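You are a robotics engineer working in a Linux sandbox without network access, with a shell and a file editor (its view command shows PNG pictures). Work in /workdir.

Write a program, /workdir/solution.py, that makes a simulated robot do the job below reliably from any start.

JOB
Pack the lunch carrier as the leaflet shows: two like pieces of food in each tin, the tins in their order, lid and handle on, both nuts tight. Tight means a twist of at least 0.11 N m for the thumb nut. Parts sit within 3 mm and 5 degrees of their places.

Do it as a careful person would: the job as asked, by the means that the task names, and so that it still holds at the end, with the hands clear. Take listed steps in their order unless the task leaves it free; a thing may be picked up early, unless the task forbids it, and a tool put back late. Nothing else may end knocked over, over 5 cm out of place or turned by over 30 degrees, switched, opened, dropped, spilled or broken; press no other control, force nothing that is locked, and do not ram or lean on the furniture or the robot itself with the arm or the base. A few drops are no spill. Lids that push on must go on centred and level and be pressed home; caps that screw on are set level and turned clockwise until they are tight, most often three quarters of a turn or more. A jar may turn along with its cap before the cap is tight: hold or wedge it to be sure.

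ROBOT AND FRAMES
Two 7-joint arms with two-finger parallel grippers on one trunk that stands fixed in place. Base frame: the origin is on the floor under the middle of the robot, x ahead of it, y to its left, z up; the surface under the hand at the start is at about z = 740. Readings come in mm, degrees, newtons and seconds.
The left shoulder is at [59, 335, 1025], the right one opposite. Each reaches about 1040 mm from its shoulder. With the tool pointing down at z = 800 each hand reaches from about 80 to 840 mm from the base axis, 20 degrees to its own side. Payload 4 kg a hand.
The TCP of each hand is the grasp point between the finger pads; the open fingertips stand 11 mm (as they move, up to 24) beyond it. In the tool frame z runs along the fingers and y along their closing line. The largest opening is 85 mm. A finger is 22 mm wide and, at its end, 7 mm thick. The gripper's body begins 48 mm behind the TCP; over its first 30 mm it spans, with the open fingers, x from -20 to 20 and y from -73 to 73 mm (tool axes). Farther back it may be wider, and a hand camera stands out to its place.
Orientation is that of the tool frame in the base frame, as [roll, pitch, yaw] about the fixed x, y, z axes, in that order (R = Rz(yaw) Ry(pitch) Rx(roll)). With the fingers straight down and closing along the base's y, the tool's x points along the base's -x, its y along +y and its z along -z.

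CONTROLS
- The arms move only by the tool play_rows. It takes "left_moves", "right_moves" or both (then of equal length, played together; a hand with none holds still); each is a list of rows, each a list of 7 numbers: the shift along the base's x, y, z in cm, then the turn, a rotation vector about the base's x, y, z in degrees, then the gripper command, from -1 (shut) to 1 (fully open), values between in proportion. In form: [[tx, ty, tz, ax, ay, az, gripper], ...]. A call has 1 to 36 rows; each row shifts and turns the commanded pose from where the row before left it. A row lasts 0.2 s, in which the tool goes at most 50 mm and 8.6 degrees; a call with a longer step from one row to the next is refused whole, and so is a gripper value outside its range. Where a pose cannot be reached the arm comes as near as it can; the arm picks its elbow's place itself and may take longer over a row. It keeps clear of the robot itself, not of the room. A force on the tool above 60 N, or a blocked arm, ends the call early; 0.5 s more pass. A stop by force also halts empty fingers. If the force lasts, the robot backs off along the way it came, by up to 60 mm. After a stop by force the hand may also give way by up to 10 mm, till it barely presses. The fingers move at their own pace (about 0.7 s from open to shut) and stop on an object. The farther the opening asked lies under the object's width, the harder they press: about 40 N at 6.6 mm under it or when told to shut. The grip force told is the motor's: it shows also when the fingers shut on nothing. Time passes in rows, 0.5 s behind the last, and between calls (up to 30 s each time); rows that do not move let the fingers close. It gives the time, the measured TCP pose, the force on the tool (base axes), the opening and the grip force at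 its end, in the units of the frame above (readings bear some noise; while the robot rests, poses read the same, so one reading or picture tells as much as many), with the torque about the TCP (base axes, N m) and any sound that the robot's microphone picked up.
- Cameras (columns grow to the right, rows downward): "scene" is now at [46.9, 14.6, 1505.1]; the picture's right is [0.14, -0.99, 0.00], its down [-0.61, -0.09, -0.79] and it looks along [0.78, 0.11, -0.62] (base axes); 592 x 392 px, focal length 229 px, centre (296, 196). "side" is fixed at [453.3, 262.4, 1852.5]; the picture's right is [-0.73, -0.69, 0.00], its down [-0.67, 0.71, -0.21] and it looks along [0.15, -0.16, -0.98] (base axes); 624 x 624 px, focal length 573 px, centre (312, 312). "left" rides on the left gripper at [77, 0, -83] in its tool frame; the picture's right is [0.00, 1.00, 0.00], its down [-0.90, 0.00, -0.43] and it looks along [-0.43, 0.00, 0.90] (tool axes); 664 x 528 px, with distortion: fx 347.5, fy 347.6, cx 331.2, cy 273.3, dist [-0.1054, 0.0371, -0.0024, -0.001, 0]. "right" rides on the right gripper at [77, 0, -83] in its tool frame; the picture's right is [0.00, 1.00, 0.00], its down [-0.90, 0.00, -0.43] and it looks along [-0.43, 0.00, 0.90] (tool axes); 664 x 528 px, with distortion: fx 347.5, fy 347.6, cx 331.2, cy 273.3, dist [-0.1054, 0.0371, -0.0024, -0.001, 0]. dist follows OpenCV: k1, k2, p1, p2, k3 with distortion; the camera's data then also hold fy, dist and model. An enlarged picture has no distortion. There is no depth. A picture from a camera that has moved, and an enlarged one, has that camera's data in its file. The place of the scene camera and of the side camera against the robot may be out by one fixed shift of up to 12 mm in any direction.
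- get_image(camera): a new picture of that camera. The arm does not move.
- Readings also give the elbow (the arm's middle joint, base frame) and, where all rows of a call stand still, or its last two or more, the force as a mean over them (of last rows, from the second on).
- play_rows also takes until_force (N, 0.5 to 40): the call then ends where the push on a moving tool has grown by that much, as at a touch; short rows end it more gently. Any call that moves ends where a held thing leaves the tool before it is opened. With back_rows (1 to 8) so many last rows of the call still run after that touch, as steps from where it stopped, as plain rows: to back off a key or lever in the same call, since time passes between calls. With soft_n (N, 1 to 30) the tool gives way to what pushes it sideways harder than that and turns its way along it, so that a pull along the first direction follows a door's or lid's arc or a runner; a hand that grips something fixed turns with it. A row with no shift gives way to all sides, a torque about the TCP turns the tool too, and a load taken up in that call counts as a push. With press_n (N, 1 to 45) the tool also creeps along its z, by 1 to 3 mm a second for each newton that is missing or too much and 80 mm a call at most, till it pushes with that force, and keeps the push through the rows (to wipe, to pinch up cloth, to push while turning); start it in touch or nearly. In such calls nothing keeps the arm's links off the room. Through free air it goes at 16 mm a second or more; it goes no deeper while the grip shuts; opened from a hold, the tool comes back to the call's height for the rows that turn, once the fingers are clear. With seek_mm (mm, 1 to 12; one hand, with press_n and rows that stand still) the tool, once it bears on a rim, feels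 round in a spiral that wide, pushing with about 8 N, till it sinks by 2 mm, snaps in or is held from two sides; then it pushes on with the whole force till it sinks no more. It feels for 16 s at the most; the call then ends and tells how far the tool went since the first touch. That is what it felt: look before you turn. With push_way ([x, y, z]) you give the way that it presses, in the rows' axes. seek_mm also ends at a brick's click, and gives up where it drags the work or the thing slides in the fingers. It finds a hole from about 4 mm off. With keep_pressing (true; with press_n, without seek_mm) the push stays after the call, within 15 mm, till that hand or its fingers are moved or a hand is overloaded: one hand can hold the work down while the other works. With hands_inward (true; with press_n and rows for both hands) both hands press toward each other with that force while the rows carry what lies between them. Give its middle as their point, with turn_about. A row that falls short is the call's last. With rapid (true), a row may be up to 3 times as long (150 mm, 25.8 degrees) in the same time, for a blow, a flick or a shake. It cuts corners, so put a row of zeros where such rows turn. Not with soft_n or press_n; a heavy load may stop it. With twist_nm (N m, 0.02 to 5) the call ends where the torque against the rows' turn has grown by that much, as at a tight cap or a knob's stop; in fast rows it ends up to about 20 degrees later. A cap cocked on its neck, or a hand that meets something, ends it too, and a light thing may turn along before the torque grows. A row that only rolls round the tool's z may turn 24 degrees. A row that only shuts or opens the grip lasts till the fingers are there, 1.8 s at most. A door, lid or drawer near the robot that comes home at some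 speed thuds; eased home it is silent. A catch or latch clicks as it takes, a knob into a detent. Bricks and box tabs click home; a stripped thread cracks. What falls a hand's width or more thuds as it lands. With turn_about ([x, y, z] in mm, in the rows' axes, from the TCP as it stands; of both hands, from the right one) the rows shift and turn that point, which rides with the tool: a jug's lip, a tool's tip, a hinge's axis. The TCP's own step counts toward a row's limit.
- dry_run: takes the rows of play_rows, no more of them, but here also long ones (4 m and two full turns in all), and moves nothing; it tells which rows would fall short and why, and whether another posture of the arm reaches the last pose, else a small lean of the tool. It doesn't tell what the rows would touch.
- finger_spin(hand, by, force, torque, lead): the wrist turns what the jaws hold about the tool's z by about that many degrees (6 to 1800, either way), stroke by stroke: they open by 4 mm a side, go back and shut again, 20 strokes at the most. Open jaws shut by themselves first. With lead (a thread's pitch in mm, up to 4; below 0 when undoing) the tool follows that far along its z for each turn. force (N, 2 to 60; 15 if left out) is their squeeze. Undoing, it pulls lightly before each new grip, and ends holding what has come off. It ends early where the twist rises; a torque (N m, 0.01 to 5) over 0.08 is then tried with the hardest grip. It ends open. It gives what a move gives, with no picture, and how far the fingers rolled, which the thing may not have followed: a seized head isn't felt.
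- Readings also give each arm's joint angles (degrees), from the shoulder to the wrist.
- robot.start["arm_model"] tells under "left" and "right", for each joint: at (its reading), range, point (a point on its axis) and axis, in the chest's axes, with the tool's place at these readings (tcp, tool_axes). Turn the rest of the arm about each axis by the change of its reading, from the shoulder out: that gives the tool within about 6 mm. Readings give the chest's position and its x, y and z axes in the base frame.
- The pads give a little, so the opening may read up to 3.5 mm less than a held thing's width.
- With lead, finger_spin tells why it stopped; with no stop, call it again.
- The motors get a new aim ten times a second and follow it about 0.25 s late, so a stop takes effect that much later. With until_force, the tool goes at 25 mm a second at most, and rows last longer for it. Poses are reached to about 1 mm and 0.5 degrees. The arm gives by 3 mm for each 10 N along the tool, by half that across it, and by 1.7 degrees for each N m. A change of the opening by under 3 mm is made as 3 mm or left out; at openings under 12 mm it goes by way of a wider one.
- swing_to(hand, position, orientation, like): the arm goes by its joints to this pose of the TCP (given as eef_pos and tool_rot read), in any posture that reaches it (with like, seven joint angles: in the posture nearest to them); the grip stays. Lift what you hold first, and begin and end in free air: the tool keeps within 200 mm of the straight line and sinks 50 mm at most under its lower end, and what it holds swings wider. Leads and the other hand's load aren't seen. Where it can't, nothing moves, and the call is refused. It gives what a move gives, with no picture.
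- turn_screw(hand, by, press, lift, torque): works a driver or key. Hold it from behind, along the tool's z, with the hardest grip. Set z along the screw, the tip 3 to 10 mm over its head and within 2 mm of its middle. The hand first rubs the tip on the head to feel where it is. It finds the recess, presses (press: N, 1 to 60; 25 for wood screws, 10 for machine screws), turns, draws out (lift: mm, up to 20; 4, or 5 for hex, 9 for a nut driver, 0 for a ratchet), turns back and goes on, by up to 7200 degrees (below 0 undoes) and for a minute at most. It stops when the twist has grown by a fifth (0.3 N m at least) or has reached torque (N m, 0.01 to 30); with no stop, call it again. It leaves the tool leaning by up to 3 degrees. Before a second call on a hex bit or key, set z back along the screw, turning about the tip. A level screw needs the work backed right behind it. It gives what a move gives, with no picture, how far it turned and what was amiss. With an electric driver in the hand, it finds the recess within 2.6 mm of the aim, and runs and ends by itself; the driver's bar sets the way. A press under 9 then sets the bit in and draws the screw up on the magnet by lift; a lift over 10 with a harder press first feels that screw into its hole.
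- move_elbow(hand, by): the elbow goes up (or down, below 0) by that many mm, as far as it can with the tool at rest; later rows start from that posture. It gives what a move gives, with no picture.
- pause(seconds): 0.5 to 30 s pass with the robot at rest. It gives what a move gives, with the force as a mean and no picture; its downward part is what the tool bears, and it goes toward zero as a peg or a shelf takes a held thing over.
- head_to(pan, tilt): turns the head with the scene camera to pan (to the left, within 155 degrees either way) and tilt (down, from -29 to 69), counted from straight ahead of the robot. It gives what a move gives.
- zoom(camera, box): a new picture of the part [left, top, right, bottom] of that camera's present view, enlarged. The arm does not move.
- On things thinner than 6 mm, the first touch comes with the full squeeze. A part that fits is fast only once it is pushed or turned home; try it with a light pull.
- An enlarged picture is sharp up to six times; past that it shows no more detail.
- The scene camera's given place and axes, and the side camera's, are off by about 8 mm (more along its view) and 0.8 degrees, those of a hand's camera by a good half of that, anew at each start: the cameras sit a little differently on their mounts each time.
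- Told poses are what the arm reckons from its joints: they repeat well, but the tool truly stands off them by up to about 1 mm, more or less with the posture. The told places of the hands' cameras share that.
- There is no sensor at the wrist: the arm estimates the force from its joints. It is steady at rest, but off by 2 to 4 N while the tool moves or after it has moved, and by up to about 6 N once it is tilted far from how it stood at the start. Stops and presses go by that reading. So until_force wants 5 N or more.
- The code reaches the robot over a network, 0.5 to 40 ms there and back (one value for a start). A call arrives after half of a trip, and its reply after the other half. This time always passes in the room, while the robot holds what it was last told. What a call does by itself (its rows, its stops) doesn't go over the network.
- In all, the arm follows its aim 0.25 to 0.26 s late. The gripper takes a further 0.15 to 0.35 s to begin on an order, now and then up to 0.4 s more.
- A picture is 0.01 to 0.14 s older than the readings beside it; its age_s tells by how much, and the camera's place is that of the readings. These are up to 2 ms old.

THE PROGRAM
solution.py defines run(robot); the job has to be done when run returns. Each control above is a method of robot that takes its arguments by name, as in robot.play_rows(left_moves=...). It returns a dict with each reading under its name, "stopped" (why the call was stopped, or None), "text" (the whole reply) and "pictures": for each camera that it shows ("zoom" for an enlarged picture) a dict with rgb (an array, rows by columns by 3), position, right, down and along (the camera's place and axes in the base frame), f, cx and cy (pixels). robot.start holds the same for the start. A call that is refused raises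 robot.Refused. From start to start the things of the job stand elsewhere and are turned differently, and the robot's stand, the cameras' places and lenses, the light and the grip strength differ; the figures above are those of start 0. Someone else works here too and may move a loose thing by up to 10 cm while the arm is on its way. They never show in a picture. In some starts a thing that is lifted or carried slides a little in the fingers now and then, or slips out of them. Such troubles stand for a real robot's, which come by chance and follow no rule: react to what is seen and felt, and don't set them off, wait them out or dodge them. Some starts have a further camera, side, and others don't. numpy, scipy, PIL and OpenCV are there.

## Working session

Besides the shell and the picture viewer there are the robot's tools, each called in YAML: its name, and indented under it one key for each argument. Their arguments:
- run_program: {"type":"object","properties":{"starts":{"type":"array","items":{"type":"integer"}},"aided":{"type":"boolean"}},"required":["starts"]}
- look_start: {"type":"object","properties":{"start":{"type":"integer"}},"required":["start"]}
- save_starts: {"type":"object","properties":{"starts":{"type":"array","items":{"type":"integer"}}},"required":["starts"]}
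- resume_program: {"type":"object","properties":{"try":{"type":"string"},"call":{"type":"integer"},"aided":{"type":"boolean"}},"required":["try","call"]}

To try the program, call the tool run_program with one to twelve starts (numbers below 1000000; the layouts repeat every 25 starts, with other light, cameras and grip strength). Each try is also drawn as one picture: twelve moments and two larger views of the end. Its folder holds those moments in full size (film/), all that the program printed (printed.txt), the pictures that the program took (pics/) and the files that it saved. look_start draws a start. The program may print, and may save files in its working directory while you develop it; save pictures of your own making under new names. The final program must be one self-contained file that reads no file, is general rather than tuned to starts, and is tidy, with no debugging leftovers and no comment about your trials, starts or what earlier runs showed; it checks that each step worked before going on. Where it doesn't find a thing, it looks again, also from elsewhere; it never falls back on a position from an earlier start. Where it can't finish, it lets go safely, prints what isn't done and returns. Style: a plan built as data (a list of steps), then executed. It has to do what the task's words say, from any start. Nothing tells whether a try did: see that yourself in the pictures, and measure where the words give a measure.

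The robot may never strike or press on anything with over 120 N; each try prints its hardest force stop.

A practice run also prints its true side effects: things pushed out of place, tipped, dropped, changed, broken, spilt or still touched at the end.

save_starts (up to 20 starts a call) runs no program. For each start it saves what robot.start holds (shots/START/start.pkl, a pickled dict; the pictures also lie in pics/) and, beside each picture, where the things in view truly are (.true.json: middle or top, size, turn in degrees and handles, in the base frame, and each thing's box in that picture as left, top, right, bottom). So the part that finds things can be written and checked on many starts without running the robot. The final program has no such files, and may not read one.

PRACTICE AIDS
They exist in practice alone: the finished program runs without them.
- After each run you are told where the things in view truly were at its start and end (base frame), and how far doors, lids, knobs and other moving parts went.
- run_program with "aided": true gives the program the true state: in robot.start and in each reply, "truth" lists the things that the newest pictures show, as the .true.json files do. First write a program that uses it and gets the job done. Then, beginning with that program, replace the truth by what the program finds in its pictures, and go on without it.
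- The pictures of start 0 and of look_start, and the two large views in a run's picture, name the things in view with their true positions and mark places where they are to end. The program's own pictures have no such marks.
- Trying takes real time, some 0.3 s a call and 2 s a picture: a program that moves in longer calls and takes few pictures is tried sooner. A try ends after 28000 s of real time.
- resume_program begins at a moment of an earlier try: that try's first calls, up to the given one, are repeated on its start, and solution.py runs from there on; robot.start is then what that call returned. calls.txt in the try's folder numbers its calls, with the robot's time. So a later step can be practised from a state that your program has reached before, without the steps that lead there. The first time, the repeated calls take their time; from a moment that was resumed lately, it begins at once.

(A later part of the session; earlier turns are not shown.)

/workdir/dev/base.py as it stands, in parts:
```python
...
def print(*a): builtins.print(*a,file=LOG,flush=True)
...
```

```bash
cd /workdir && cat src/p5_parts.py src/p6_plan.py
```

```text
# ---------------------------------------------------------------------------------- parts

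FIXED = 1e-3
STANDING = (5, 5, 1, FIXED, FIXED, 5)
SURE = 0.55
WORKSPACE = (400, 1000, -470, 800)


@dataclass(frozen=True, eq=False)
class Kind:
    """How a sort of part looks and how it is taken."""
    name: str
    shape: Callable
    solids: list                  # upright cylinders: x, y, radius, bottom, top
    ring: tuple                   # a circle to find it by: radius, height, distance from the middle
    probe: np.ndarray = None      # points whose colour tells it from other things
    looks_right: Callable = None  # of that colour's red, green and blue
    is_round: bool = False
    grips: np.ndarray = None      # tool poses in the part's frame
    play: tuple = None            # how far it may lie off that grip, along and about its axes
    opening: float = 0            # of the jaws on the way in
    squeeze: float = 0            # the opening asked for to hold it
    width: float = 0              # the opening that is read when it is held
    release: float = 0            # the opening that lets it go

    @property
    def symmetries(self):
        return spin(np.arange(0, 360, 15 if self.is_round else 180))

    @property
    def height(self):
        return max(top for *_, top in self.solids)


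def grips_at(point, depth, tilts, yaws=(0,), rise=0):
    """Tool poses with this point `depth` beyond the TCP; `rise` is mm for each degree of tilt."""
    return np.array([raised(pointing(point, yaw, tilt), rise * abs(tilt)) @ pose((0, 0, -depth))
                     for yaw in yaws for tilt in tilts])


def spot(height, radius):
    return arc((0, 0, height), radius, 16)[:, :3]


def food(name, profile, squeeze, looks_right):
    return Kind(name, food_shape(profile), [(0, 0, 21.5, 0, 16), (0, 0, 14, 0, profile[-1][1])],
                (21, 9, 0), spot(16, 10), looks_right, is_round=True,
                grips=grips_at((0, 0, 0), 25, (0,)), play=(2, 0.5, 0.7, FIXED, FIXED, FIXED),
                opening=56, squeeze=squeeze, width=41.5, release=50)


def is_leaf_green(red, green, blue):
    return green > 0.98 * red and red < 190 and blue < 0.9 * green


TIN_EARS = [(x * side, 0, 10, EAR_UNDERSIDE, 32) for x in (65, 75) for side in SIDES]
HANDLE_FEET = [(x * side, 0, 15, 0, HANDLE_FOOT) for x in (45, 60, 73) for side in SIDES]
FRAME_RODS = [(ROD_X * side, 0, *size) for side in SIDES
              for size in ((14, 0, FRAME_TOP), (3, 0, ROD_TOP))]

FRAME = Kind("frame", frame_shape, [(0, 0, 63, 0, FRAME_TOP), *FRAME_RODS], (62.5, 6, 0),
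             spot(FRAME_TOP, 40), lambda red, green, blue: blue > 0.55 * red)
TIN = Kind("tin", tin_shape, [(0, 0, TIN_RADIUS, 0, TIN_HEIGHT), *TIN_EARS], (57.1, 39, 0),
           grips=np.vstack([grips_at((0, 58.6 * side, 26), 10, (0, 8, 16, 24, -8, -16), (0, 180))
                            for side in SIDES]),
           play=(2, 1, 2, 2, 3, 2), opening=30, squeeze=0, width=4, release=20)
LID = Kind("lid", lid_shape, [(0, 0, 60, 0, LID_FACE), (0, 0, 11.2, LID_FACE, 29)],
           (60, LID_FACE, 0), spot(29, 5), lambda red, green, blue: red < 150, is_round=True,
           grips=grips_at((0, 0, 21), 17, (0, 10, 20, 28, 35), rise=0.06),
           play=(2, 0.4, 2, 0.5, 3, FIXED), opening=50, squeeze=0, width=22.3, release=45)
HANDLE = Kind("handle", handle_shape, HANDLE_GRIP + HANDLE_FEET, (12.55, HANDLE_FOOT, ROD_X),
              grips=grips_at((0, 0, BAR_HEIGHT), 8, (0, 8, 16, 24, -8, -16), (0, 180)),
              play=(3, 1, 2, 2, 3, 1.5), opening=50, squeeze=0, width=18.7, release=45)
NUT = Kind("nut", nut_shape, [(0, 0, 12.5, 0, NUT_HEIGHT)], (NUT_RADIUS, NUT_HEIGHT, 0),
           spot(NUT_HEIGHT, 8), lambda red, green, blue: red > 90 and blue < 0.93 * green,
           is_round=True, grips=grips_at((0, 0, 10), 16.5, (0, 10, 20, 28, 35), rise=0.12),
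           play=(2, 0.4, 1, FIXED, 1, FIXED), opening=42, squeeze=20, width=24, release=33)
VINE_LEAF = food("vine leaf", [(18, 1), (21.2, 6), (21.2, 11), (18, 17), (11, 21)], 40,
                 is_leaf_green)
KIBBEH = food("kibbeh", [(19, 1), (21.2, 6), (20.5, 11), (16, 19), (6, 26)], 41,
              lambda red, green, blue: green < 0.66 * red)
BISCUIT = food("biscuit", [(19, 1), (20.8, 4), (20, 9), (15, 17), (6, 22)], 41,
               lambda red, green, blue: green > 0.78 * red and not is_leaf_green(red, green, blue))
FOODS = (VINE_LEAF, KIBBEH, BISCUIT)
TIN_COLOURS = ("red", "yellow", "green")  # by the share of green in their enamel


def looks_like(kind, views, frame):
    return kind.probe is None or kind.looks_right(*colour_at(views, frame, kind.probe))


def locate(kind, views, region, height, count):
    """The poses of things of this kind that stand at this height, the clearest first."""
    radius, level, offset = kind.ring
    sightings = []
    for middle in find_rings(views, region, height + level, radius, count):
        near = [view for view in views
                if view.shows(view.project(middle + spot(0, radius))).mean() > 0.3]
        if not near or any(apart(pose(middle), other) < offset + 5 for _, other in sightings):
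            continue
        guess = pose(middle - (0, 0, level))
        if not kind.is_round:
            turns = guess @ spin(np.arange(0, 360 if offset else 180, 2)) @ pose((-offset, 0, 0))
            merits = [agreement(kind.shape, near, some, 1.5)
                      for some in np.split(turns, len(turns) // 15)]
            guess = turns[np.argmax(np.concatenate(merits))]
        frame, quality = fit(kind.shape, near, guess, STANDING)
        if quality > SURE and looks_like(kind, near, frame):
            sightings.append((quality, frame))
    return [frame for _, frame in sorted(sightings, key=lambda sighting: -sighting[0])]


def enamel_green(views, frame):
    """The share of green against red in a tin's outer wall."""
    colours = []
    for view in views:
        eye, wall = view.eye(frame), arc((0, 0, 22), 60, 60)
        sight = (eye - wall[:, :3]) / norm(eye - wall[:, :3], axis=1, keepdims=True)
        facing = np.sum(sight * wall[:, 6:9], axis=1) > 0.25
        if facing.any():
            colours += list(view.colours(carried(frame, wall[facing, :3])))
    red, green, _ = np.median(colours, axis=0) + 1 if colours else (np.nan,) * 3
    return green / red


def platter_outline(views):
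    """Points round the rim of the largest blue thing on the table, or None."""
    points = ground_plan(WORKSPACE, TABLE + PLATTER_RIM - 2, 3)
    votes = 0
    for view in views:
        pixels = view.project(points)
        red, _, blue = np.moveaxis(sample(view.rgb, pixels).astype(int), -1, 0)
        votes = votes + view.shows(pixels) * np.where(blue > 1.1 * red + 5, 1, -1)
    count, labels, sizes, _ = cv2.connectedComponentsWithStats(np.uint8(votes > 0))
    if count < 2:
        return None
    blue = points[labels == 1 + np.argmax(sizes[1:, cv2.CC_STAT_AREA])]
    corners = cv2.boxPoints(cv2.minAreaRect(np.float32(blue[:, :2])))
    rim = np.vstack([np.linspace(a, b, 30) for a, b in zip(corners, np.roll(corners, 1, 0))])
    return np.c_[rim, np.full(len(rim), TABLE + PLATTER_RIM)]


@dataclass(eq=False)
class Thing:
    name: str
    kind: Kind
    frame: np.ndarray

    def balls(self):
        """Its upper outlines and thin rods as balls (x, y, z, radius)."""
        balls = []
        for x, y, radius, bottom, top in self.kind.solids:
            if radius < 4:
                balls += [(x, y, z, radius) for z in np.arange(top - 2, bottom, -7)]
            else:
                outline = arc((x, y, top), radius, int(0.6 * radius) + 4)
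                balls += [(*point, 0) for point in outline[:, :3]]
        balls = np.array(balls)
        return np.c_[carried(self.frame, balls[:, :3]), balls[:, 3]]

    def hulls(self):
        return [carried(self.frame, np.vstack([spot(z, radius * 1.03) + (x, y, 0) for z in levels]))
                for x, y, radius, *levels in self.kind.solids]


class Bench:
    """What is known of the things on the table and of what is packed."""

    def __init__(self, views):
        self.things, self.seats = [], {}
        self.platter = platter_outline(views)
        self.missing = [] if self.platter is not None else ["platter"]
        wanted = [(FRAME, 1, 5), (TIN, 3, 6), (LID, 1, 5), (HANDLE, 1, 30), (NUT, 2, 14),
                  *[(kind, 2, 12) for kind in FOODS]]
        for kind, number, tries in wanted:
            height = TABLE + PLATTER_FLOOR * (kind in FOODS)
            frames = [frame for frame in locate(kind, views, WORKSPACE, height, tries)
                      if self.is_vacant(frame)][:number]
            names = [kind.name] * number
            if kind is TIN:
                greens = [enamel_green(views, frame) for frame in frames]
                frames = [frames[k] for k in np.argsort(greens) if np.isfinite(greens[k])]
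                names = [f"{colour} tin" for colour in TIN_COLOURS]
            self.things += [Thing(name, kind, frame) for name, frame in zip(names, frames)]
            self.missing += [kind.name] * (number - len(frames))

    @property
    def carrier(self):
        return self.things[0]

    @property
    def loose(self):
        return [thing for thing in self.things[1:] if thing not in self.seats]

    def packed(self, *kinds):
        return [thing for thing in self.seats if thing.kind in kinds]

    def is_vacant(self, frame, but=None):
        """Whether no other known thing already stands where this pose is."""
        for thing in self.things:
            x, y, z = place_of(inv(thing.frame) @ frame)
            if thing is not but and abs(z) < 30 and any(
                    np.hypot(x - cx, y - cy) < radius for cx, cy, radius, *_ in thing.kind.solids):
                return False
        return True

    def move_carrier(self, frame):
        """Notes where the carrier stands; its ends keep their names."""
        turn = 180 * (abs(wrap(yaw_of(frame) - yaw_of(self.carrier.frame))) > 90)
        self.carrier.frame = frame @ spin(turn)
        for thing, seat in self.seats.items():
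            thing.frame = self.carrier.frame @ seat

    def obstacles(self, but=()):
        rim = np.c_[self.platter, np.zeros(len(self.platter))]
        return np.vstack([rim, *[thing.balls() for thing in self.things if thing not in but]])

    def is_on_table(self, points):
        """Whether the points lie among the things, which all stand on the table."""
        return Delaunay(self.obstacles()[:, :2]).find_simplex(points[..., :2]) >= 0

    def carrier_kind(self):
        """How the carrier looks from above with what is packed so far."""
        layers = self.packed(TIN, LID)
        if not layers:
            return FRAME
        shown = layers[-1:] + self.packed(HANDLE)
        levels = [self.seats[thing][2, 3] for thing in shown]
        stack = [(0, 0, TIN_RADIUS, 0, levels[0] + shown[0].kind.ring[1])]
        tall = [(x, y, radius, self.seats[thing][2, 3] + bottom, self.seats[thing][2, 3] + top)
                for thing in self.packed(HANDLE) for x, y, radius, bottom, top in HANDLE_GRIP]
        nuts = [(*self.seats[nut][:2, 3], 12.5, stack[0][4], self.seats[nut][2, 3] + NUT_HEIGHT)
                for nut in self.packed(NUT)]

        def shape(eye):
            top, *handle = (lifted(thing.kind.shape, eye, z) for thing, z in zip(shown, levels))
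            rods = unhidden(self.rods_shape(eye), eye, stack)
            return unhidden(np.vstack([unhidden(np.vstack([top, rods]), eye, tall), *handle]),
                            eye, nuts)

        radius, level, _ = shown[0].kind.ring
        return Kind("carrier", shape, FRAME.solids, (radius, levels[0] + level, 0))

    def rods_shape(self, eye, sides=SIDES):
        """The rods above all that is threaded on them."""
        levels = [self.seats[thing][2, 3] + (32 if thing.kind is TIN else HANDLE_FOOT)
                  for thing in self.packed(TIN, HANDLE)]
        return np.vstack([rod_shape(eye, side, max([60, *levels]) + 2) for side in sides])


# ---------------------------------------------------------------------------------- planning

TRAVEL_HEIGHT = TABLE + 235
NO_LEAN = pose()[None]
TIN_LEANS = grid(roll=(0, -5, 5, -10, 10, -14, 14))
FOOD_LEANS = np.array([raised(pose(turn=turn), -0.35 * norm(turn)) for turn in
                       [(0, 0, 0), *spot(0, 5)[::2], *spot(0, 10)]])
CARRIER_PLAN = np.array([(0, 0, 63), (ROD_X, 0, 14), (-ROD_X, 0, 14)])


def leaning(tools, leans, depth):
    """Each tool pose with each lean about the point that lies `depth` beyond its TCP."""
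    pivot = pose((0, 0, depth))
    return (tools[:, None] @ pivot @ leans @ inv(pivot)).reshape(-1, 4, 4)


def strain(arm, tools, gap, obstacles, rise):
    """How awkward it is to come down to each tool pose, straight over the last `rise` mm.

    It is infinite where the arm does not reach or the hand would touch something.
    """
    over = arm.overreach(raised(tools, rise))
    twist = np.abs(arm.twist(tools) - 180)
    able = (over < 0) & (twist < TWIST_SPAN)
    room = np.zeros(len(tools))
    if able.any():
        near = obstacles[norm(obstacles[:, :2] - place_of(tools)[:, :2].mean(0), axis=1) < 330]
        near = np.vstack([near, (0, 0, 0, 0)])
        room[able] = np.min([clearance(arm.within_reach(raised(tools[able], height)), gap, near)
                             for height in (0, 60, 120)], axis=0)
    backward = np.maximum(-tools[:, 2, 0], 0)
    cost = (0.1 * np.maximum(over + 30, 0) + 0.1 * np.maximum(twist - 100, 0) + 0.005 * twist
            + 0.8 * np.maximum(12 - room, 0) + 0.2 * tilt_of(tools) + 20 * backward)
    return np.where(able & (room > 1), cost, np.inf)


def way_in(arm, bench, thing, grip):
    """The cost and tool pose of the best way to take a thing with this grip."""
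    kind = thing.kind
    tools = levelled(thing.frame) @ kind.symmetries @ grip
    penalty = 0
    if kind is TIN:
        tools = leaning(tools, TIN_LEANS, 10)
        lift = place_of(tools @ inv(grip))[:, 2] - thing.frame[2, 3]
        penalty = np.where(lift > -0.1, 0.8 * lift, np.inf)
    costs = penalty + strain(arm, tools, kind.opening, bench.obstacles(but=[thing]), 45)
    return costs.min(), tools[np.argmin(costs)]


def way_down(arm, bench, thing, grip, goal):
    """The cost and tool pose of the best way to set a thing that is held so at its goal."""
    kind, but, rise = thing.kind, [thing], 40
    if kind in FOODS:
        tools = leaning(goal @ spin([0, 180]) @ grip, FOOD_LEANS, 20)
        but = [thing, *bench.seats]
    else:
        tools = goal @ kind.symmetries @ grip
    if kind is TIN:
        rise = TABLE + ROD_TOP - goal[2, 3]
    costs = strain(arm, tools, kind.release, bench.obstacles(but), rise)
    return costs.min(), tools[np.argmin(costs)]


def choose_grasp(arms, bench, thing, goal):
    """The cost, arm, grip and tool pose that suit both taking the thing and setting it down."""
    options = []
    for arm, grip in product(arms, thing.kind.grips):
        cost, tool = way_in(arm, bench, thing, grip)
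        if np.isfinite(cost):
            cost += way_down(arm, bench, thing, grip, goal)[0] + 2 * arm.is_parked
        options.append((cost, arm, grip, tool))
    return min(options, key=lambda option: option[0])


def slide_path(start, end, count):
    """Level poses from one carrier pose to another, or to each of many, the short way round."""
    share = np.linspace(0, 1, count).reshape(-1, *[1] * (end.ndim - 2))
    turn = wrap(yaw_of(end) - yaw_of(start), 180)
    places = place_of(start) + share[..., None] * (place_of(end) - place_of(start)) * (1, 1, 0)
    return pose(places) @ spin(yaw_of(start) + share * turn)


def carrier_room(frames, points):
    """For each carrier pose, its distance from the nearest of these points in the ground plan."""
    middles = carried(frames, CARRIER_PLAN * (1, 1, 0))[..., :2]
    return np.min(cKDTree(points[:, :2]).query(middles)[0] - CARRIER_PLAN[:, 2], axis=-1)


def is_in_the_way(nuts, start, spots):
    """Whether each nut would be swept by the carrier's slide or crowded by it afterward."""
    path = slide_path(start, spots, 12)
    return np.array([(carrier_room(path, place_of(nut)[None]).min(axis=0) < 32)
                     | (carrier_room(spots, place_of(nut)[None]) < 60) for nut in nuts])


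def work_spot(bench, turner, helper):
    """Where the carrier is best packed: both arms reach it, and `turner` can turn both nuts."""
    here = levelled(bench.carrier.frame)
    places = ground_plan((450, 800, -100, 480), here[2, 3], 12).reshape(-1, 3)
    across = bearing(places - turner.shoulder) + 90
    spots = np.vstack([here[None], *[pose(places) @ spin(across + more) for more in (-8, 0, 8)]])
    nuts = [thing for thing in bench.loose if thing.kind is NUT]
    fixed = bench.obstacles(but=[bench.carrier, *bench.seats, *nuts])
    path = slide_path(here, spots, 12)
    room = carrier_room(path, fixed)
    over = np.max([turner.overreach(pointing(place_of(spots @ pose((ROD_X * side, 0, 215))), 0))
                   for side in SIDES], axis=0)
    skew = np.abs(wrap(yaw_of(spots) - bearing(place_of(spots) - turner.shoulder) - 90, 180))
    stretch = norm((place_of(spots) - helper.shoulder)[:, :2], axis=1)
    on_table = bench.is_on_table(carried(spots, spot(0, 63))).all(axis=1)
    cost = (0.03 * apart(spots, here) + 0.3 * skew + 0.3 * np.maximum(over + 25, 0)
            + 0.25 * np.maximum(stretch - 690, 0) + 0.5 * np.maximum(50 - room[-1], 0)
            + 0.7 * np.maximum(25 - room.min(axis=0), 0) + 5 * (np.arange(len(spots)) > 0)
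            + 3 * is_in_the_way([nut.frame for nut in nuts], here, spots).sum(axis=0))
    able = (over < 0) & (skew < 18) & on_table & (room.min(axis=0) >= min(8, room[0, 0] - 1))
    if not able.any():
        raise Trouble("there is no free place for the carrier within reach")
    return spots[np.argmin(np.where(able, cost, np.inf))]


def place_aside(bench, nut, spot_for_carrier, turner):
    """A free place on the table for a nut that is in the carrier's way."""
    places = pose(ground_plan(WORKSPACE, TABLE, 15).reshape(-1, 3))
    room = cKDTree(bench.obstacles(but=[nut])[:, :2]).query(place_of(places)[:, :2])[0]
    free = (room > 65) & bench.is_on_table(carried(places, spot(0, 15))).all(axis=1)
    inside_platter = Delaunay(bench.platter[:, :2]).find_simplex(place_of(places)[:, :2]) >= 0
    places = places[free & ~inside_platter]
    places = places[~is_in_the_way(places, bench.carrier.frame, spot_for_carrier)]
    if not len(places):
        raise Trouble("there is no free place for the nut")
    over = turner.overreach(pointing(place_of(raised(places, 80)), 0))
    cost = (apart(places, nut.frame) + 3 * np.maximum(over + 20, 0)
            + 3 * np.maximum(170 - apart(places, spot_for_carrier), 0))
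    return places[np.argmin(cost)]


def choose_slide(arms, bench, tin, path):
    """The arm and the tool poses that draw the carrier farthest along its path by a tin's wall."""
    others = bench.obstacles(but=[bench.carrier, *bench.seats])
    options = []
    for arm, grip in product(arms, TIN.grips):
        tools = path @ inv(path[0]) @ levelled(tin.frame) @ grip
        twist = np.abs(arm.twist(tools) - 180)
        able = ((arm.overreach(raised(tools, 45)) < 0) & (twist < TWIST_SPAN)
                & (clearance(tools, TIN.release, others) > 5))
        count = np.argmin(np.append(able, False))
        cost = strain(arm, tools[:1], TIN.opening, bench.obstacles(but=[tin]), 45)[0]
        cost += 40 * (1 - count / len(path)) + 0.03 * twist.max() + 2 * arm.is_parked
        options.append((cost if count > 1 else np.inf, arm, grip, tools[:count]))
    return min(options, key=lambda option: option[0])
```

```bash
cd /workdir && cat src/dev_rec.py src/dev_survey.py dev/off.py dev/t4.py dev/t3.py dev/stack.py; ls runs; ls runs/020_start42 | head -30
```

```text
# ---- development harness
import pickle as _pickle, builtins as _b, time as _time, traceback as _tb
np.set_printoptions(precision=1, suppress=True, linewidth=220)
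_LOG = open('log.txt', 'w')
def _log(*a): _b.print(*a, file=_LOG, flush=True)
class _Rec:
    def __init__(s, robot):
        s.r = robot; s.start = robot.start; s.Refused = robot.Refused; s.n = 0; s.f = open('replies.pkl', 'wb'); s.truth = {}; s.t = 0; s.keep('start', {}, robot.start)
    def keep(s, name, k, o):
        d = dict(o); d['pictures'] = {c: {a: b for a, b in p.items() if a != 'rgb'} for c, p in (o.get('pictures') or {}).items()}
        _pickle.dump((s.n, name, k, d), s.f); s.f.flush(); s.t = o.get('time_s', s.t)
        new = {}
        for t in o.get('truth') or []: new.setdefault(t['name'], []).append(t)
        s.truth = new if o.get('pictures') else s.truth
    def __getattr__(s, name):
        def f(**k):
            s.n += 1
            try: o = getattr(s.r, name)(**k)
            except s.Refused as e: _log(f'  #{s.n} {name} REFUSED {e}'); raise
            s.keep(name, k, o)
            if name != 'get_image' and 'left_eef_pos' in o:
                h = k.get('hand') or ('left' if 'left_moves' in k else 'right')
                extra = [l for l in o['text'].split('\n') if not l.startswith(('left', 'right', 'time_s', 'chest', 'head'))]
                opt = {a: b for a, b in k.items() if not a.endswith('moves') and name == 'play_rows'}
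                _log(f"  #{s.n} {h[0]} {o['time_s']} n{len(k.get(h + '_moves', []))}", *[np.array(o[h + '_' + a]) for a in ('eef_pos', 'tool_rot', 'force')], 'Tz', o[h + '_torque'][2], 'g', o[h + '_finger_gap'], o[h + '_finger_force'], 'j7', o[h + '_joint angles'][6], opt or '', extra or '')
            return o
        return f
def run(robot):
    link = Link(_Rec(robot)); arms = {s: Arm(link, s) for s in ('left', 'right')}
    arms['left'].swing(pointing((480, 450, 1050), 180)); arms['right'].swing(pointing((480, -420, 1050), 180))
    for side, ys in (('right', (-290, -60)), ('left', (570, 350, 130))):
        arm = arms[side]; snaps = []
        for i, y in enumerate(ys):
            arm.move(pointing((560, y, 1060), 180, 35)); snaps.append(arm.snap())
            arm.set_jaws(85 - arm.opening); snaps.append(arm.snap())
        arm.calibrate(snaps); _log(side, place_of(arm.mount), turn_of(inv(NOMINAL_MOUNT) @ arm.mount))
        arm.move(pointing((480, 450 if side == 'left' else -420, 1050), 180))
"""offline access to recorded runs"""
import sys, os, glob, pickle, json, time
src=''.join(open(f).read() for f in sorted(glob.glob('/workdir/src/p[0-9]_*.py')))
exec(compile(src,'sol','exec'))
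np.set_printoptions(precision=2,suppress=True,linewidth=220)
class Run:
    def __init__(s,d):
        s.d=d if d.startswith('/') else '/workdir/runs/'+d; s.rep={}; s.read={}
        f=open(s.d+'/replies.pkl','rb'); last=None
        while True:
            try: n,name,k,o=pickle.load(f)
            except Exception: break
            if 'left_eef_pos' in o: last=o
            s.rep[n]=(name,k,o); s.read[n]=last
        s.link=type('L',(),{})(); s.arms={h:Arm(s.link,h) for h in('left','right')}
        fs=sorted((f for f in glob.glob(s.d+'/pics/*.png') if not os.path.basename(f).startswith('000')),key=lambda f:int(os.path.basename(f).split('_')[0])); s.file=dict(zip([n for n in s.rep if n and s.rep[n][2]['pictures']],fs))
        s.start=int(s.d.split('start')[-1])
    def pics(s,h=None): return [n for n,(name,k,o) in s.rep.items() if name=='get_image' and k['camera'] in ((h,) if h else ('left','right'))]
    def reply(s,n):
        name,k,o=s.rep[n]; o=dict(o); o['pictures']={c:dict(p,rgb=cv2.imread(s.file[n])[...,::-1].copy()) for c,p in o['pictures'].items()} if n else {}
        return o
    def arm(s,n): return s.arms[s.rep[n][1]['camera']]
    def snap(s,n):
        s.link.readings=s.read[n]; s.link.call=lambda *a,**k: s.reply(n); return s.arm(n).snap()
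    def view(s,n): return s.arm(n).view(s.snap(n))
    def calibrate(s,count={'left':6,'right':4}):
        for h in count: s.arms[h].calibrate([s.snap(n) for n in s.pics(h)[:count[h]]])
    def layout(s):
        out={}
        for f in glob.glob(f'/workdir/shots/{s.start%25}/pics/*.true.json'):
            for t in json.load(open(f))['things']: out[t['name'],tuple(t['centre'])]=t
        return list(out.values())
def draw(view,items,zoom=1,crop=None):
    im=view.rgb[...,::-1].copy(); im[view.clear==0]=im[view.clear==0]*0.7+(50,0,0)
    im=cv2.resize(im,None,fx=zoom,fy=zoom,interpolation=cv2.INTER_CUBIC)
    for shape,T,*c in items:
        e=shape(view.eye(T)); uv=view.project(carried(T,e[:,:3]))
        for a in uv[view.shows(uv)]: cv2.circle(im,tuple(np.round(((a+.5)*zoom-.5)*8).astype(int)),8,c[0] if c else (0,255,0),-1,cv2.LINE_AA,3)
    if crop is not None:
        u,v=((view.project(np.array(crop[0],float))+.5)*zoom).astype(int); w=crop[1]; im=cv2.copyMakeBorder(im,w,w,w,w,cv2.BORDER_CONSTANT)[v:v+2*w,u:u+2*w]
    return im
def tile(ims,cols,out='/workdir/dev/m1.png'):
    ims=list(ims)
    while len(ims)%cols: ims.append(np.zeros_like(ims[0]))
    cv2.imwrite(out,np.vstack([np.hstack(ims[i:i+cols]) for i in range(0,len(ims),cols)]))
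def show(T): return f'{place_of(T)} yaw {yaw_of(T):.1f} tilt {tilt_of(T):.1f}'
from off import *
def layout(st):
    out={}
    for f in glob.glob(f'/workdir/shots/{st}/pics/*.true.json'):
        for t in json.load(open(f))['things']: out[t['name'],tuple(t['centre'])]=t
    return list(out.values())
KN={'frame':FRAME,' tin':TIN,'lid':LID,'handle':HANDLE,'nut':NUT,'vine':VINE_LEAF,'kibbeh':KIBBEH,'biscuit':BISCUIT}
def bench_of(L):
    b=Bench.__new__(Bench); b.things=[]; b.seats={}
    for nm,k in KN.items():
        for t in L:
            if nm in t['name']: b.things.append(Thing(t['name'] if k is TIN else k.name,k,pose((*t['centre'][:2],t['foot_top_z'][0]),(0,0,t['yaw']))))
    t=[t for t in L if 'platter' in t['name']][0]; c=np.array([[125,80],[-125,80],[-125,-80],[125,-80]])
    rim=np.vstack([np.linspace(a,b_,30) for a,b_ in zip(c,np.roll(c,1,0))]); b.platter=carried(pose((*t['centre'][:2],752),(0,0,t['yaw'])),np.c_[rim,0*rim[:,0]])
    return b
def simulate(b,tag):
    arms=[Arm(None,'left'),Arm(None,'right')]; out=[]
    def go(th,seat=None,goal=None):
        g=b.carrier.frame@seat if goal is None else goal
        c,arm,grip,tool=choose_grasp(arms,b,th,g); d=way_down(arm,b,th,grip,g)[1]
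        out.append(f'{th.name[:3]}:{arm.side[0]}{tilt_of(tool):.0f}/{tilt_of(d):.0f}({c:.0f})' if c>9 or goal is not None else arm.side[0]); th.frame=g
        if goal is None: b.seats[th]=seat
        for a in arms: a.is_parked=a is not arm
    get=lambda n:[t for t in b.loose if t.name==n][0]
    for i,(col,fd) in enumerate((('green','vine leaf'),('red','kibbeh'),('yellow','biscuit'))):
        tin=get(col+' tin'); go(tin,pose((0,0,7+40*i)))
        if i==0:
          for it in range(4):
            s=work_spot(b,*arms); here=b.carrier.frame
            if apart(s,here)<1 and abs(wrap(yaw_of(s)-yaw_of(here),180))<1: break
            for nut in [t for t in b.loose if t.kind is NUT]:
                if is_in_the_way([nut.frame],here,s)[0]: go(nut,goal=place_aside(b,nut,s,arms[0]))
            path=slide_path(here,s,25); c,arm,grip,tools=choose_slide(arms,b,tin,path)
            out.append(f'slide {apart(s,here):.0f}/{wrap(yaw_of(s)-yaw_of(here),180):.0f}->{place_of(s)[:2].astype(int)} {arm.side[0]}{tilt_of(tools[0]) if len(tools) else -1:.0f} n{len(tools)}({c:.0f}) room{carrier_room(path,b.obstacles(but=[b.carrier,*b.seats])).min():.0f}/{carrier_room(s,b.obstacles(but=[b.carrier,*b.seats])):.0f}')
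            if len(tools): b.move_carrier(path[len(tools)-1])
        for s in SIDES: go(get(fd),pose((0,29*s,11+40*i)))
    go(get('lid'),pose((0,0,121))); go(get('handle'),pose((0,0,131)))
    for s in SIDES: go(get('nut'),pose((75*s,0,141)))
    print(tag,' '.join(out))
if __name__=='__main__':
  for st in range(25):
    t=time.time()
    try: simulate(bench_of(layout(st)),st)
    except (Trouble,IndexError) as e: print(st,'TROUBLE',repr(e))
  print(time.time()-t)
from off import *
NAMES={FRAME:'frame',TIN:' tin',LID:'lid',HANDLE:'handle',NUT:'nut',VINE_LEAF:'vine',KIBBEH:'kibbeh',BISCUIT:'biscuit'}
res={k.name:[] for k in NAMES}
for d in sorted(glob.glob('/workdir/runs/020_start*')):
    r=Run(d); r.calibrate(); vs=[r.view(n) for n in r.pics()]; L=r.layout(); t0=time.time()
    for k,nm in NAMES.items():
        tr=[t for t in L if nm in t['name']]; isfood=k.squeeze>30
        S=locate(k,vs,WORKSPACE,744 if isfood else 740,12 if isfood else 8 if k in(NUT,HANDLE) else 5); got=set()
        for q,T in S:
            dd=[norm(place_of(T)[:2]-t['centre'][:2]) for t in tr]; i=np.argmin(dd); ok=dd[i]<6
            if ok: got.add(i)
            other=min(L,key=lambda t:norm(place_of(T)[:2]-t['centre'][:2])); on=other['name'] if norm(place_of(T)[:2]-other['centre'][:2])<30 else '-'
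            res[k.name].append((r.start,ok,q,dd[i],0 if k.is_round else wrap(yaw_of(T)-tr[i]['yaw'],180),place_of(T)[2],colour_at(vs,T,k.probe),on))
        if len(got)<len(tr): print('MISSED',r.start,nm)
    print(r.start,round(time.time()-t0,1),end='; ')
pickle.dump(res,open('res.pkl','wb'))

def stack(b):
    b.quiet=True
    for h,y in(('left',330),('right',-300)):
        o=b.call('swing_to',hand=h,position=[520,y,1000],orientation=[180,0,0],like=[0,25,0,85,0,70,0]); b.sync(h)
    def thread(l,name,dz,lim,force=8):
        b.see(); F,FY=b.at('carrier frame')
        for k in range(6):
            b.snap(l,name[:3]+'0'); X,y=b.at(name); e=(FY-y+90)%180-90; p,R=b.pose(l); g=F*[1,1,0]+rz(e).apply(p-X); R=rz(e+[0,.4,-.4,0,.8,-.8][k])*R
            b.move(l,g+[0,0,886.5-dz+15],R); b.move(l,g+[0,0,886.5-dz+4],R,still=2)
            o=b.move(l,g+[0,0,886.5-dz-8],step=2,until_force=5)
            if not o['stopped']: break
            print('missed',name); b.by(l,[0,0,12])
        b.move(l,g+[0,0,lim-8],step=5,until_force=force); b.snap(l,name[:3]+'2'); b.truth(name)
    def tin(name,yaw,floor,slide=None):
        l='left'; b.see(); G,y=b.at(name); y=y+180*np.round((yaw-y)/180); F,FY=b.at('carrier frame'); FY%=180
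        g=G+58.5*unit(y+90); b.move(l,g+[0,0,200],ori(y)) if reach(l,g+[0,0,200],ori(y))<720 else b.move(l,g+[-40,0,100],ori(y)); b.jaw(l,30); b.move(l,g+[0,0,80]); b.move(l,g+[0,0,36],step=20); b.jaw(l,0)
        b.by(l,[-10,0,30]); b.move(l,[560,380,940]); g=F*[1,1,0]+58.5*unit(FY+90)
        b.move(l,g+[0,0,930],ori(FY),still=2); thread(l,name,28,floor)
        if slide is not None: b.move(l,b.pose(l)[0]+slide,step=8,still=2)
        b.jaw(l,20); p=b.pose(l)[0]; b.move(l,[p[0],p[1],930]); b.move(l,[450,450,1000],ori(180))
    tin('green tin',105,747,[-105,70,0]); tin('red tin',19,787); tin('yellow tin',102,827)
    h='right'; b.see(); F,FY=b.at('carrier frame'); F[2]=0; FY%=180
    L=np.array([827,-78,740.]); R=ori(200,25,20)
    b.move(h,L+[0,0,110],R); b.jaw(h,50); b.move(h,L+[-8,-3,38],step=15); b.jaw(h,0); b.by(h,[0,0,40],still=2); b.snap(h,'l2')
    p,R=b.pose(h); d=rz(25).apply(p-b.at('carrier lid')[0]); R=rz(25)*R; b.quiet=False
    b.move(h,[720,-50,950]); b.move(h,F+d+[0,0,905],R); b.move(h,F+d+[0,0,875],step=10,still=2); b.snap(h,'l3'); b.truth('carrier lid')
    b.move(h,F+d+[0,0,850],step=2,until_force=6); b.still(h); b.snap(h,'l4'); b.truth('carrier lid')
    b.by(h,[0,0,-4],step=1,free=False); b.still(h);  b.snap(h,'l5'); b.truth('carrier lid')
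    b.jaw(h,45); b.by(h,[-15,-15,70]); b.snap(h,'l6'); b.truth('carrier lid'); b.scene(F+[0,0,880],220,'sl6'); b.quiet=True
    H=np.array([854,-225,740.]); R=ori(152,22,-28)
    b.move(h,[700,-150,950]); b.move(h,H+[0,0,52]-R.apply([0,0,70]),R); b.move(h,H+[0,0,52]-R.apply([0,0,8]),step=15); b.jaw(h,0)
    b.by(h,[-10,0,40],still=2); b.snap(h,'h2')
    X,y=b.at('carrier handle'); e=(FY-y)%180; p,R=b.pose(h); d=rz(e).apply(p-X); R=rz(e)*R
    b.move(h,[700,-150,990]); b.move(h,F+d+[0,0,920],R,still=2); thread(h,'carrier handle',0,871)
    b.jaw(h,45); b.by(h,[0,0,70]); b.snap(h,'h5'); b.move(h,[520,-250,1000],ori(180)); b.scene(F+[0,0,880],220,'sh5'); b.truth('carrier handle','carrier lid','carrier frame'); b.quiet=False
003_start0
004_start0
005_start0
006_start0
007_start0
007_start4
007_start6
008_start0
008_start10
008_start15
008_start23
008_start6
009_start0
010_start0
011_start0
012_start0
013_start0
014_start0
015_start0
016_start0
017_start0
018_start0
019_start0
020_start26
020_start28
020_start30
020_start32
020_start34
020_start36
020_start38
020_start40
020_start42
020_start44
calls.txt
film
film.png
log.txt
pics
printed.txt
replies.pkl
solution.py
```

View /workdir/start0/pics/000_scene.png

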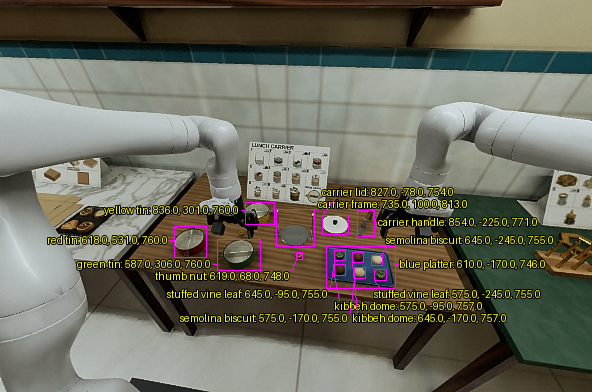

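View /workdir/start0/pics/000_side.png

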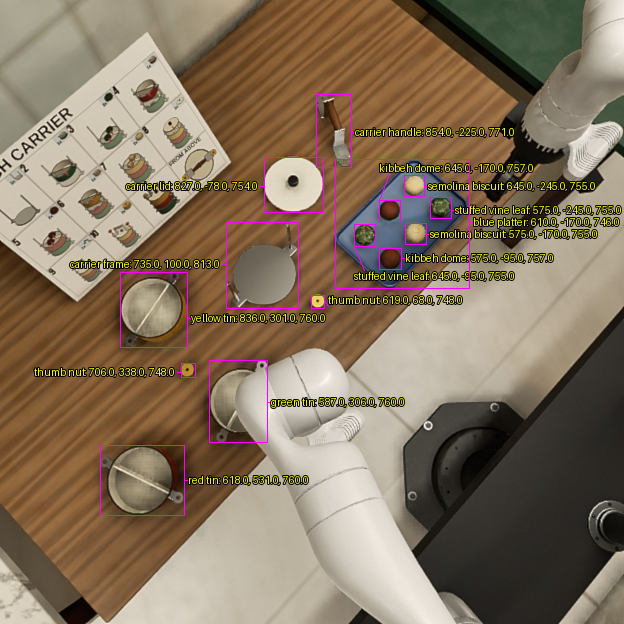

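```bash
cd /workdir && sed -n 1,200p dev/base.py | cut -c1-260; python3 -c "
import json,glob
for st in (0,12):
    for f in glob.glob(f'shots/{st}/pics/*scene*.true.json'):
        d=json.load(open(f)); print([k for k in d]); print([(t['name'],t['centre']) for t in d['things']])
"
```

```text
import numpy as np, cv2, pickle, time
from scipy.spatial.transform import Rotation as Rot
np.set_printoptions(precision=2,suppress=True,linewidth=200)
import builtins
LOG=open('log.txt','w')
def print(*a): builtins.print(*a,file=LOG,flush=True)
DOWN=Rot.from_euler('xyz',[180,0,180],degrees=True)
SH={'left':np.array([60,330,1025.]),'right':np.array([60,-330,1025.])}
def rz(a): return Rot.from_euler('z',a,degrees=True)
def ori(yaw,tilt=0.0,az=0.0):
    a=np.radians(az)
    return Rot.from_rotvec(np.radians(tilt)*np.array([np.sin(a),-np.cos(a),0]))*rz(yaw)*DOWN
def split(R):
    z=R.apply([0,0,1]); ax=np.cross([0,0,-1],z); s=np.linalg.norm(ax)
    t=ax/s*np.arctan2(s,-z[2]) if s>1e-9 else np.zeros(3)
    x=(Rot.from_rotvec(-t)*R).apply([-1,0,0])
    return np.degrees(np.arctan2(x[1],x[0])),t
def azim(h,p,R):
    w=np.array(p)-309.5*R.apply([0,0,1])-SH[h]; return np.degrees(np.arctan2(w[1],w[0]))
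def reach(h,p,R): return np.linalg.norm(np.array(p)-309.5*R.apply([0,0,1])-SH[h])
def unit(a): return np.array([np.cos(np.radians(a)),np.sin(np.radians(a)),0])
def tip(g): return 24.3-13.3*(g/85)**2.3
class B:
    def __init__(s, robot, grip=None):
        s.r=robot; s.last=robot.start; s.grip=grip or {'left':1.0,'right':1.0}
        s.cmd={h:s.pose(h) for h in ('left','right')}; s.T={}; s.note(robot.start); s.quiet=False
    def note(s,o):
        if o.get('truth'):
            new={}
            for t in o['truth']: new.setdefault(t['name'],[]).append(t)
            s.T.update(new)
    def pose(s,h):
        return np.array(s.last[h+'_eef_pos'],float), Rot.from_euler('xyz',s.last[h+'_tool_rot'],degrees=True)
    def sync(s,h): s.cmd[h]=s.pose(h)
    def call(s,name,**k):
        o=getattr(s.r,name)(**k)
        if 'left_eef_pos' in o: s.last=o
        s.note(o)
        return o
    def show(s,tag,h,o):
        extra=[l for l in o['text'].split('\n') if not l.startswith(('left','right','time_s','chest','head'))]
        if not s.quiet: print(tag,h[0],'->',o[h+'_eef_pos'],o[h+'_tool_rot'],'F',o.get(h+'_mean force',o[h+'_force']),'T',o[h+'_torque'],'gap',o[h+'_finger_gap'],o[h+'_finger_force'],'J',o[h+'_joint angles'],'t',o['time_s'],o['stopped'] or '',extra or '')
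    def move(s,h,p,R=None,step=40,astep=8,still=0,free=True,**k):
        if R is None: R=s.cmd[h][1]
        p0,R0=s.pose(h) if free else s.cmd[h]; p=np.array(p,float)
        y0,t0=split(R0); y1,t1=split(R)
        j7=s.last[h+'_joint angles'][6]; psi=180-j7 if h=='left' else 180+j7
        a0=azim(h,p0,R0); a1=azim(h,p,R)
        y0=y0+360*np.round((a0+psi-y0)/360); y1=a1+(y1-a1)%360
        if abs((y1-y0+180)%360-180)<15: y1=y0+(y1-y0+180)%360-180
        ang=np.hypot(y1-y0,np.degrees(np.linalg.norm(t1-t0)))
        n=max(1,int(np.ceil(max(np.linalg.norm(p-p0)/step,ang/astep))))
        Rs=[Rot.from_rotvec(t0+(t1-t0)*i/n)*rz(y0+(y1-y0)*i/n)*DOWN for i in range(n+1)]
        rows=[[*map(float,(p-p0)/n/10),*map(float,(Rs[i+1]*Rs[i].inv()).as_rotvec(degrees=True)),s.grip[h]] for i in range(n)]+[[0]*6+[s.grip[h]]]*still
        s.cmd[h]=(p,R)
        for i in range(0,len(rows),36):
            o=s.call('play_rows',**{h+'_moves':rows[i:i+36]},**k)
            if o['stopped']: s.sync(h); break
        s.show(f'move {p} r{reach(h,p,R):.0f} {k or ""}',h,o)
        return o
    def by(s,h,d,**k): return s.move(h,s.cmd[h][0]+d,**k)
    def rows(s,h,rows,**k):
        o=s.call('play_rows',**{h+'_moves':[list(map(float,r)) for r in rows]},**k)
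        s.show(f'rows {len(rows)} {np.array(rows[0])} {k or ""}',h,o)
        return o
    def jaw(s,h,gap):
        s.grip[h]=gap/42.5-1
        return s.rows(h,[[0]*6+[s.grip[h]]]*2)
    def still(s,h,n=3): return s.rows(h,[[0]*6+[s.grip[h]]]*n)
    def truth(s,*names):
        for n in names: print('   TRUE',n,[(t['centre'],t['yaw'],t['tilt'],t['foot_top_z']) for t in s.T.get(n,[])])
    def save(s,name,o,h=None):
        o=dict(o); o['reading']={k:v for k,v in s.last.items() if k not in('pictures','truth')}; o['hand']=h
        pickle.dump(o,open(name+'.pkl','wb'))
        for c,p in o['pictures'].items(): cv2.imwrite(f'{name}.png',p['rgb'][...,::-1])
    def snap(s,h,name):
        o=s.call('get_image',camera=h); s.save(name,o,h); return o
    def zoom(s,h,box,name):
        o=s.call('zoom',camera=h,box=box); s.save(name,o,h); return o
    def lookpose(s,X,dist,R):
        al=R.apply([-0.43,0,0.903]); c=np.array(X,float)-al*dist
        return c-R.apply([77,0,-82]),R
    def zoomat(s,h,X,size,name):
        p,R=s.pose(h); c=p+R.apply([77,0,-82]); d=R.inv().apply(np.array(X,float)-c)
        z=d@[-0.43,0,0.903]; u=331+347*d[1]/z; v=273+347*(d@[-0.903,0,-0.43])/z
        w=max(56,size*347/z/2)
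        return s.zoom(h,[float(max(0,u-w)),float(max(0,v-w*.8)),float(min(664,u+w)),float(min(528,v+w*.8))],name)
    def scene(s,X,size,name,cam='scene'):
        c=s.r.start['pictures'][cam] if cam in s.r.start.get('pictures',{}) else s.call('get_image',camera=cam)['pictures'][cam]
        s.r.start.setdefault('pictures',{})[cam]=c
        d=np.array(X)-c['position']; z=d@c['along']; u=c['cx']+c['f']*d@c['right']/z; v=c['cy']+c['f']*d@c['down']/z; w=max(50,size*c['f']/z/2)
        k=c['rgb'].shape[0]/c['rgb'].shape[1]
        return s.zoom(cam,[float(u-w),float(v-w*k),float(u+w),float(v+w*k)],name)
    def see(s):
        s.call('get_image',camera='scene')
    def at(s,n,i=0): t=s.T[n][i]; return np.array([*t['centre'][:2],t['foot_top_z'][0]]),t['yaw']
['time_s', 'things']
[('carrier frame', [735.0, 100.0, 813.0]), ('green tin', [587.0, 306.0, 760.0]), ('stuffed vine leaf', [575.0, -245.0, 755.0]), ('stuffed vine leaf', [645.0, -95.0, 755.0]), ('red tin', [618.0, 531.0, 760.0]), ('kibbeh dome', [575.0, -95.0, 757.0]), ('kibbeh dome', [645.0, -170.0, 757.0]), ('yellow tin', [836.0, 301.0, 760.0]), ('semolina biscuit', [575.0, -170.0, 755.0]), ('semolina biscuit', [645.0, -245.0, 755.0]), ('carrier lid', [827.0, -78.0, 754.0]), ('carrier handle', [854.0, -225.0, 771.0]), ('thumb nut', [706.0, 338.0, 748.0]), ('thumb nut', [619.0, 68.0, 748.0]), ('blue platter', [610.0, -170.0, 746.0])]
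['time_s', 'things']
[('carrier frame', [674.0, 204.0, 813.0]), ('green tin', [609.0, 394.0, 760.0]), ('stuffed vine leaf', [603.0, -181.0, 755.0]), ('stuffed vine leaf', [665.0, -28.0, 755.0]), ('red tin', [777.0, 615.0, 760.0]), ('kibbeh dome', [595.0, -31.0, 757.0]), ('kibbeh dome', [669.0, -103.0, 757.0]), ('yellow tin', [781.0, 391.0, 760.0]), ('semolina biscuit', [599.0, -106.0, 755.0]), ('semolina biscuit', [672.0, -177.0, 755.0]), ('carrier lid', [825.0, 18.0, 754.0]), ('carrier handle', [845.0, -173.0, 771.0]), ('thumb nut', [725.0, 70.0, 748.0]), ('thumb nut', [539.0, 248.0, 748.0]), ('blue platter', [634.0, -104.0, 746.0])]
```

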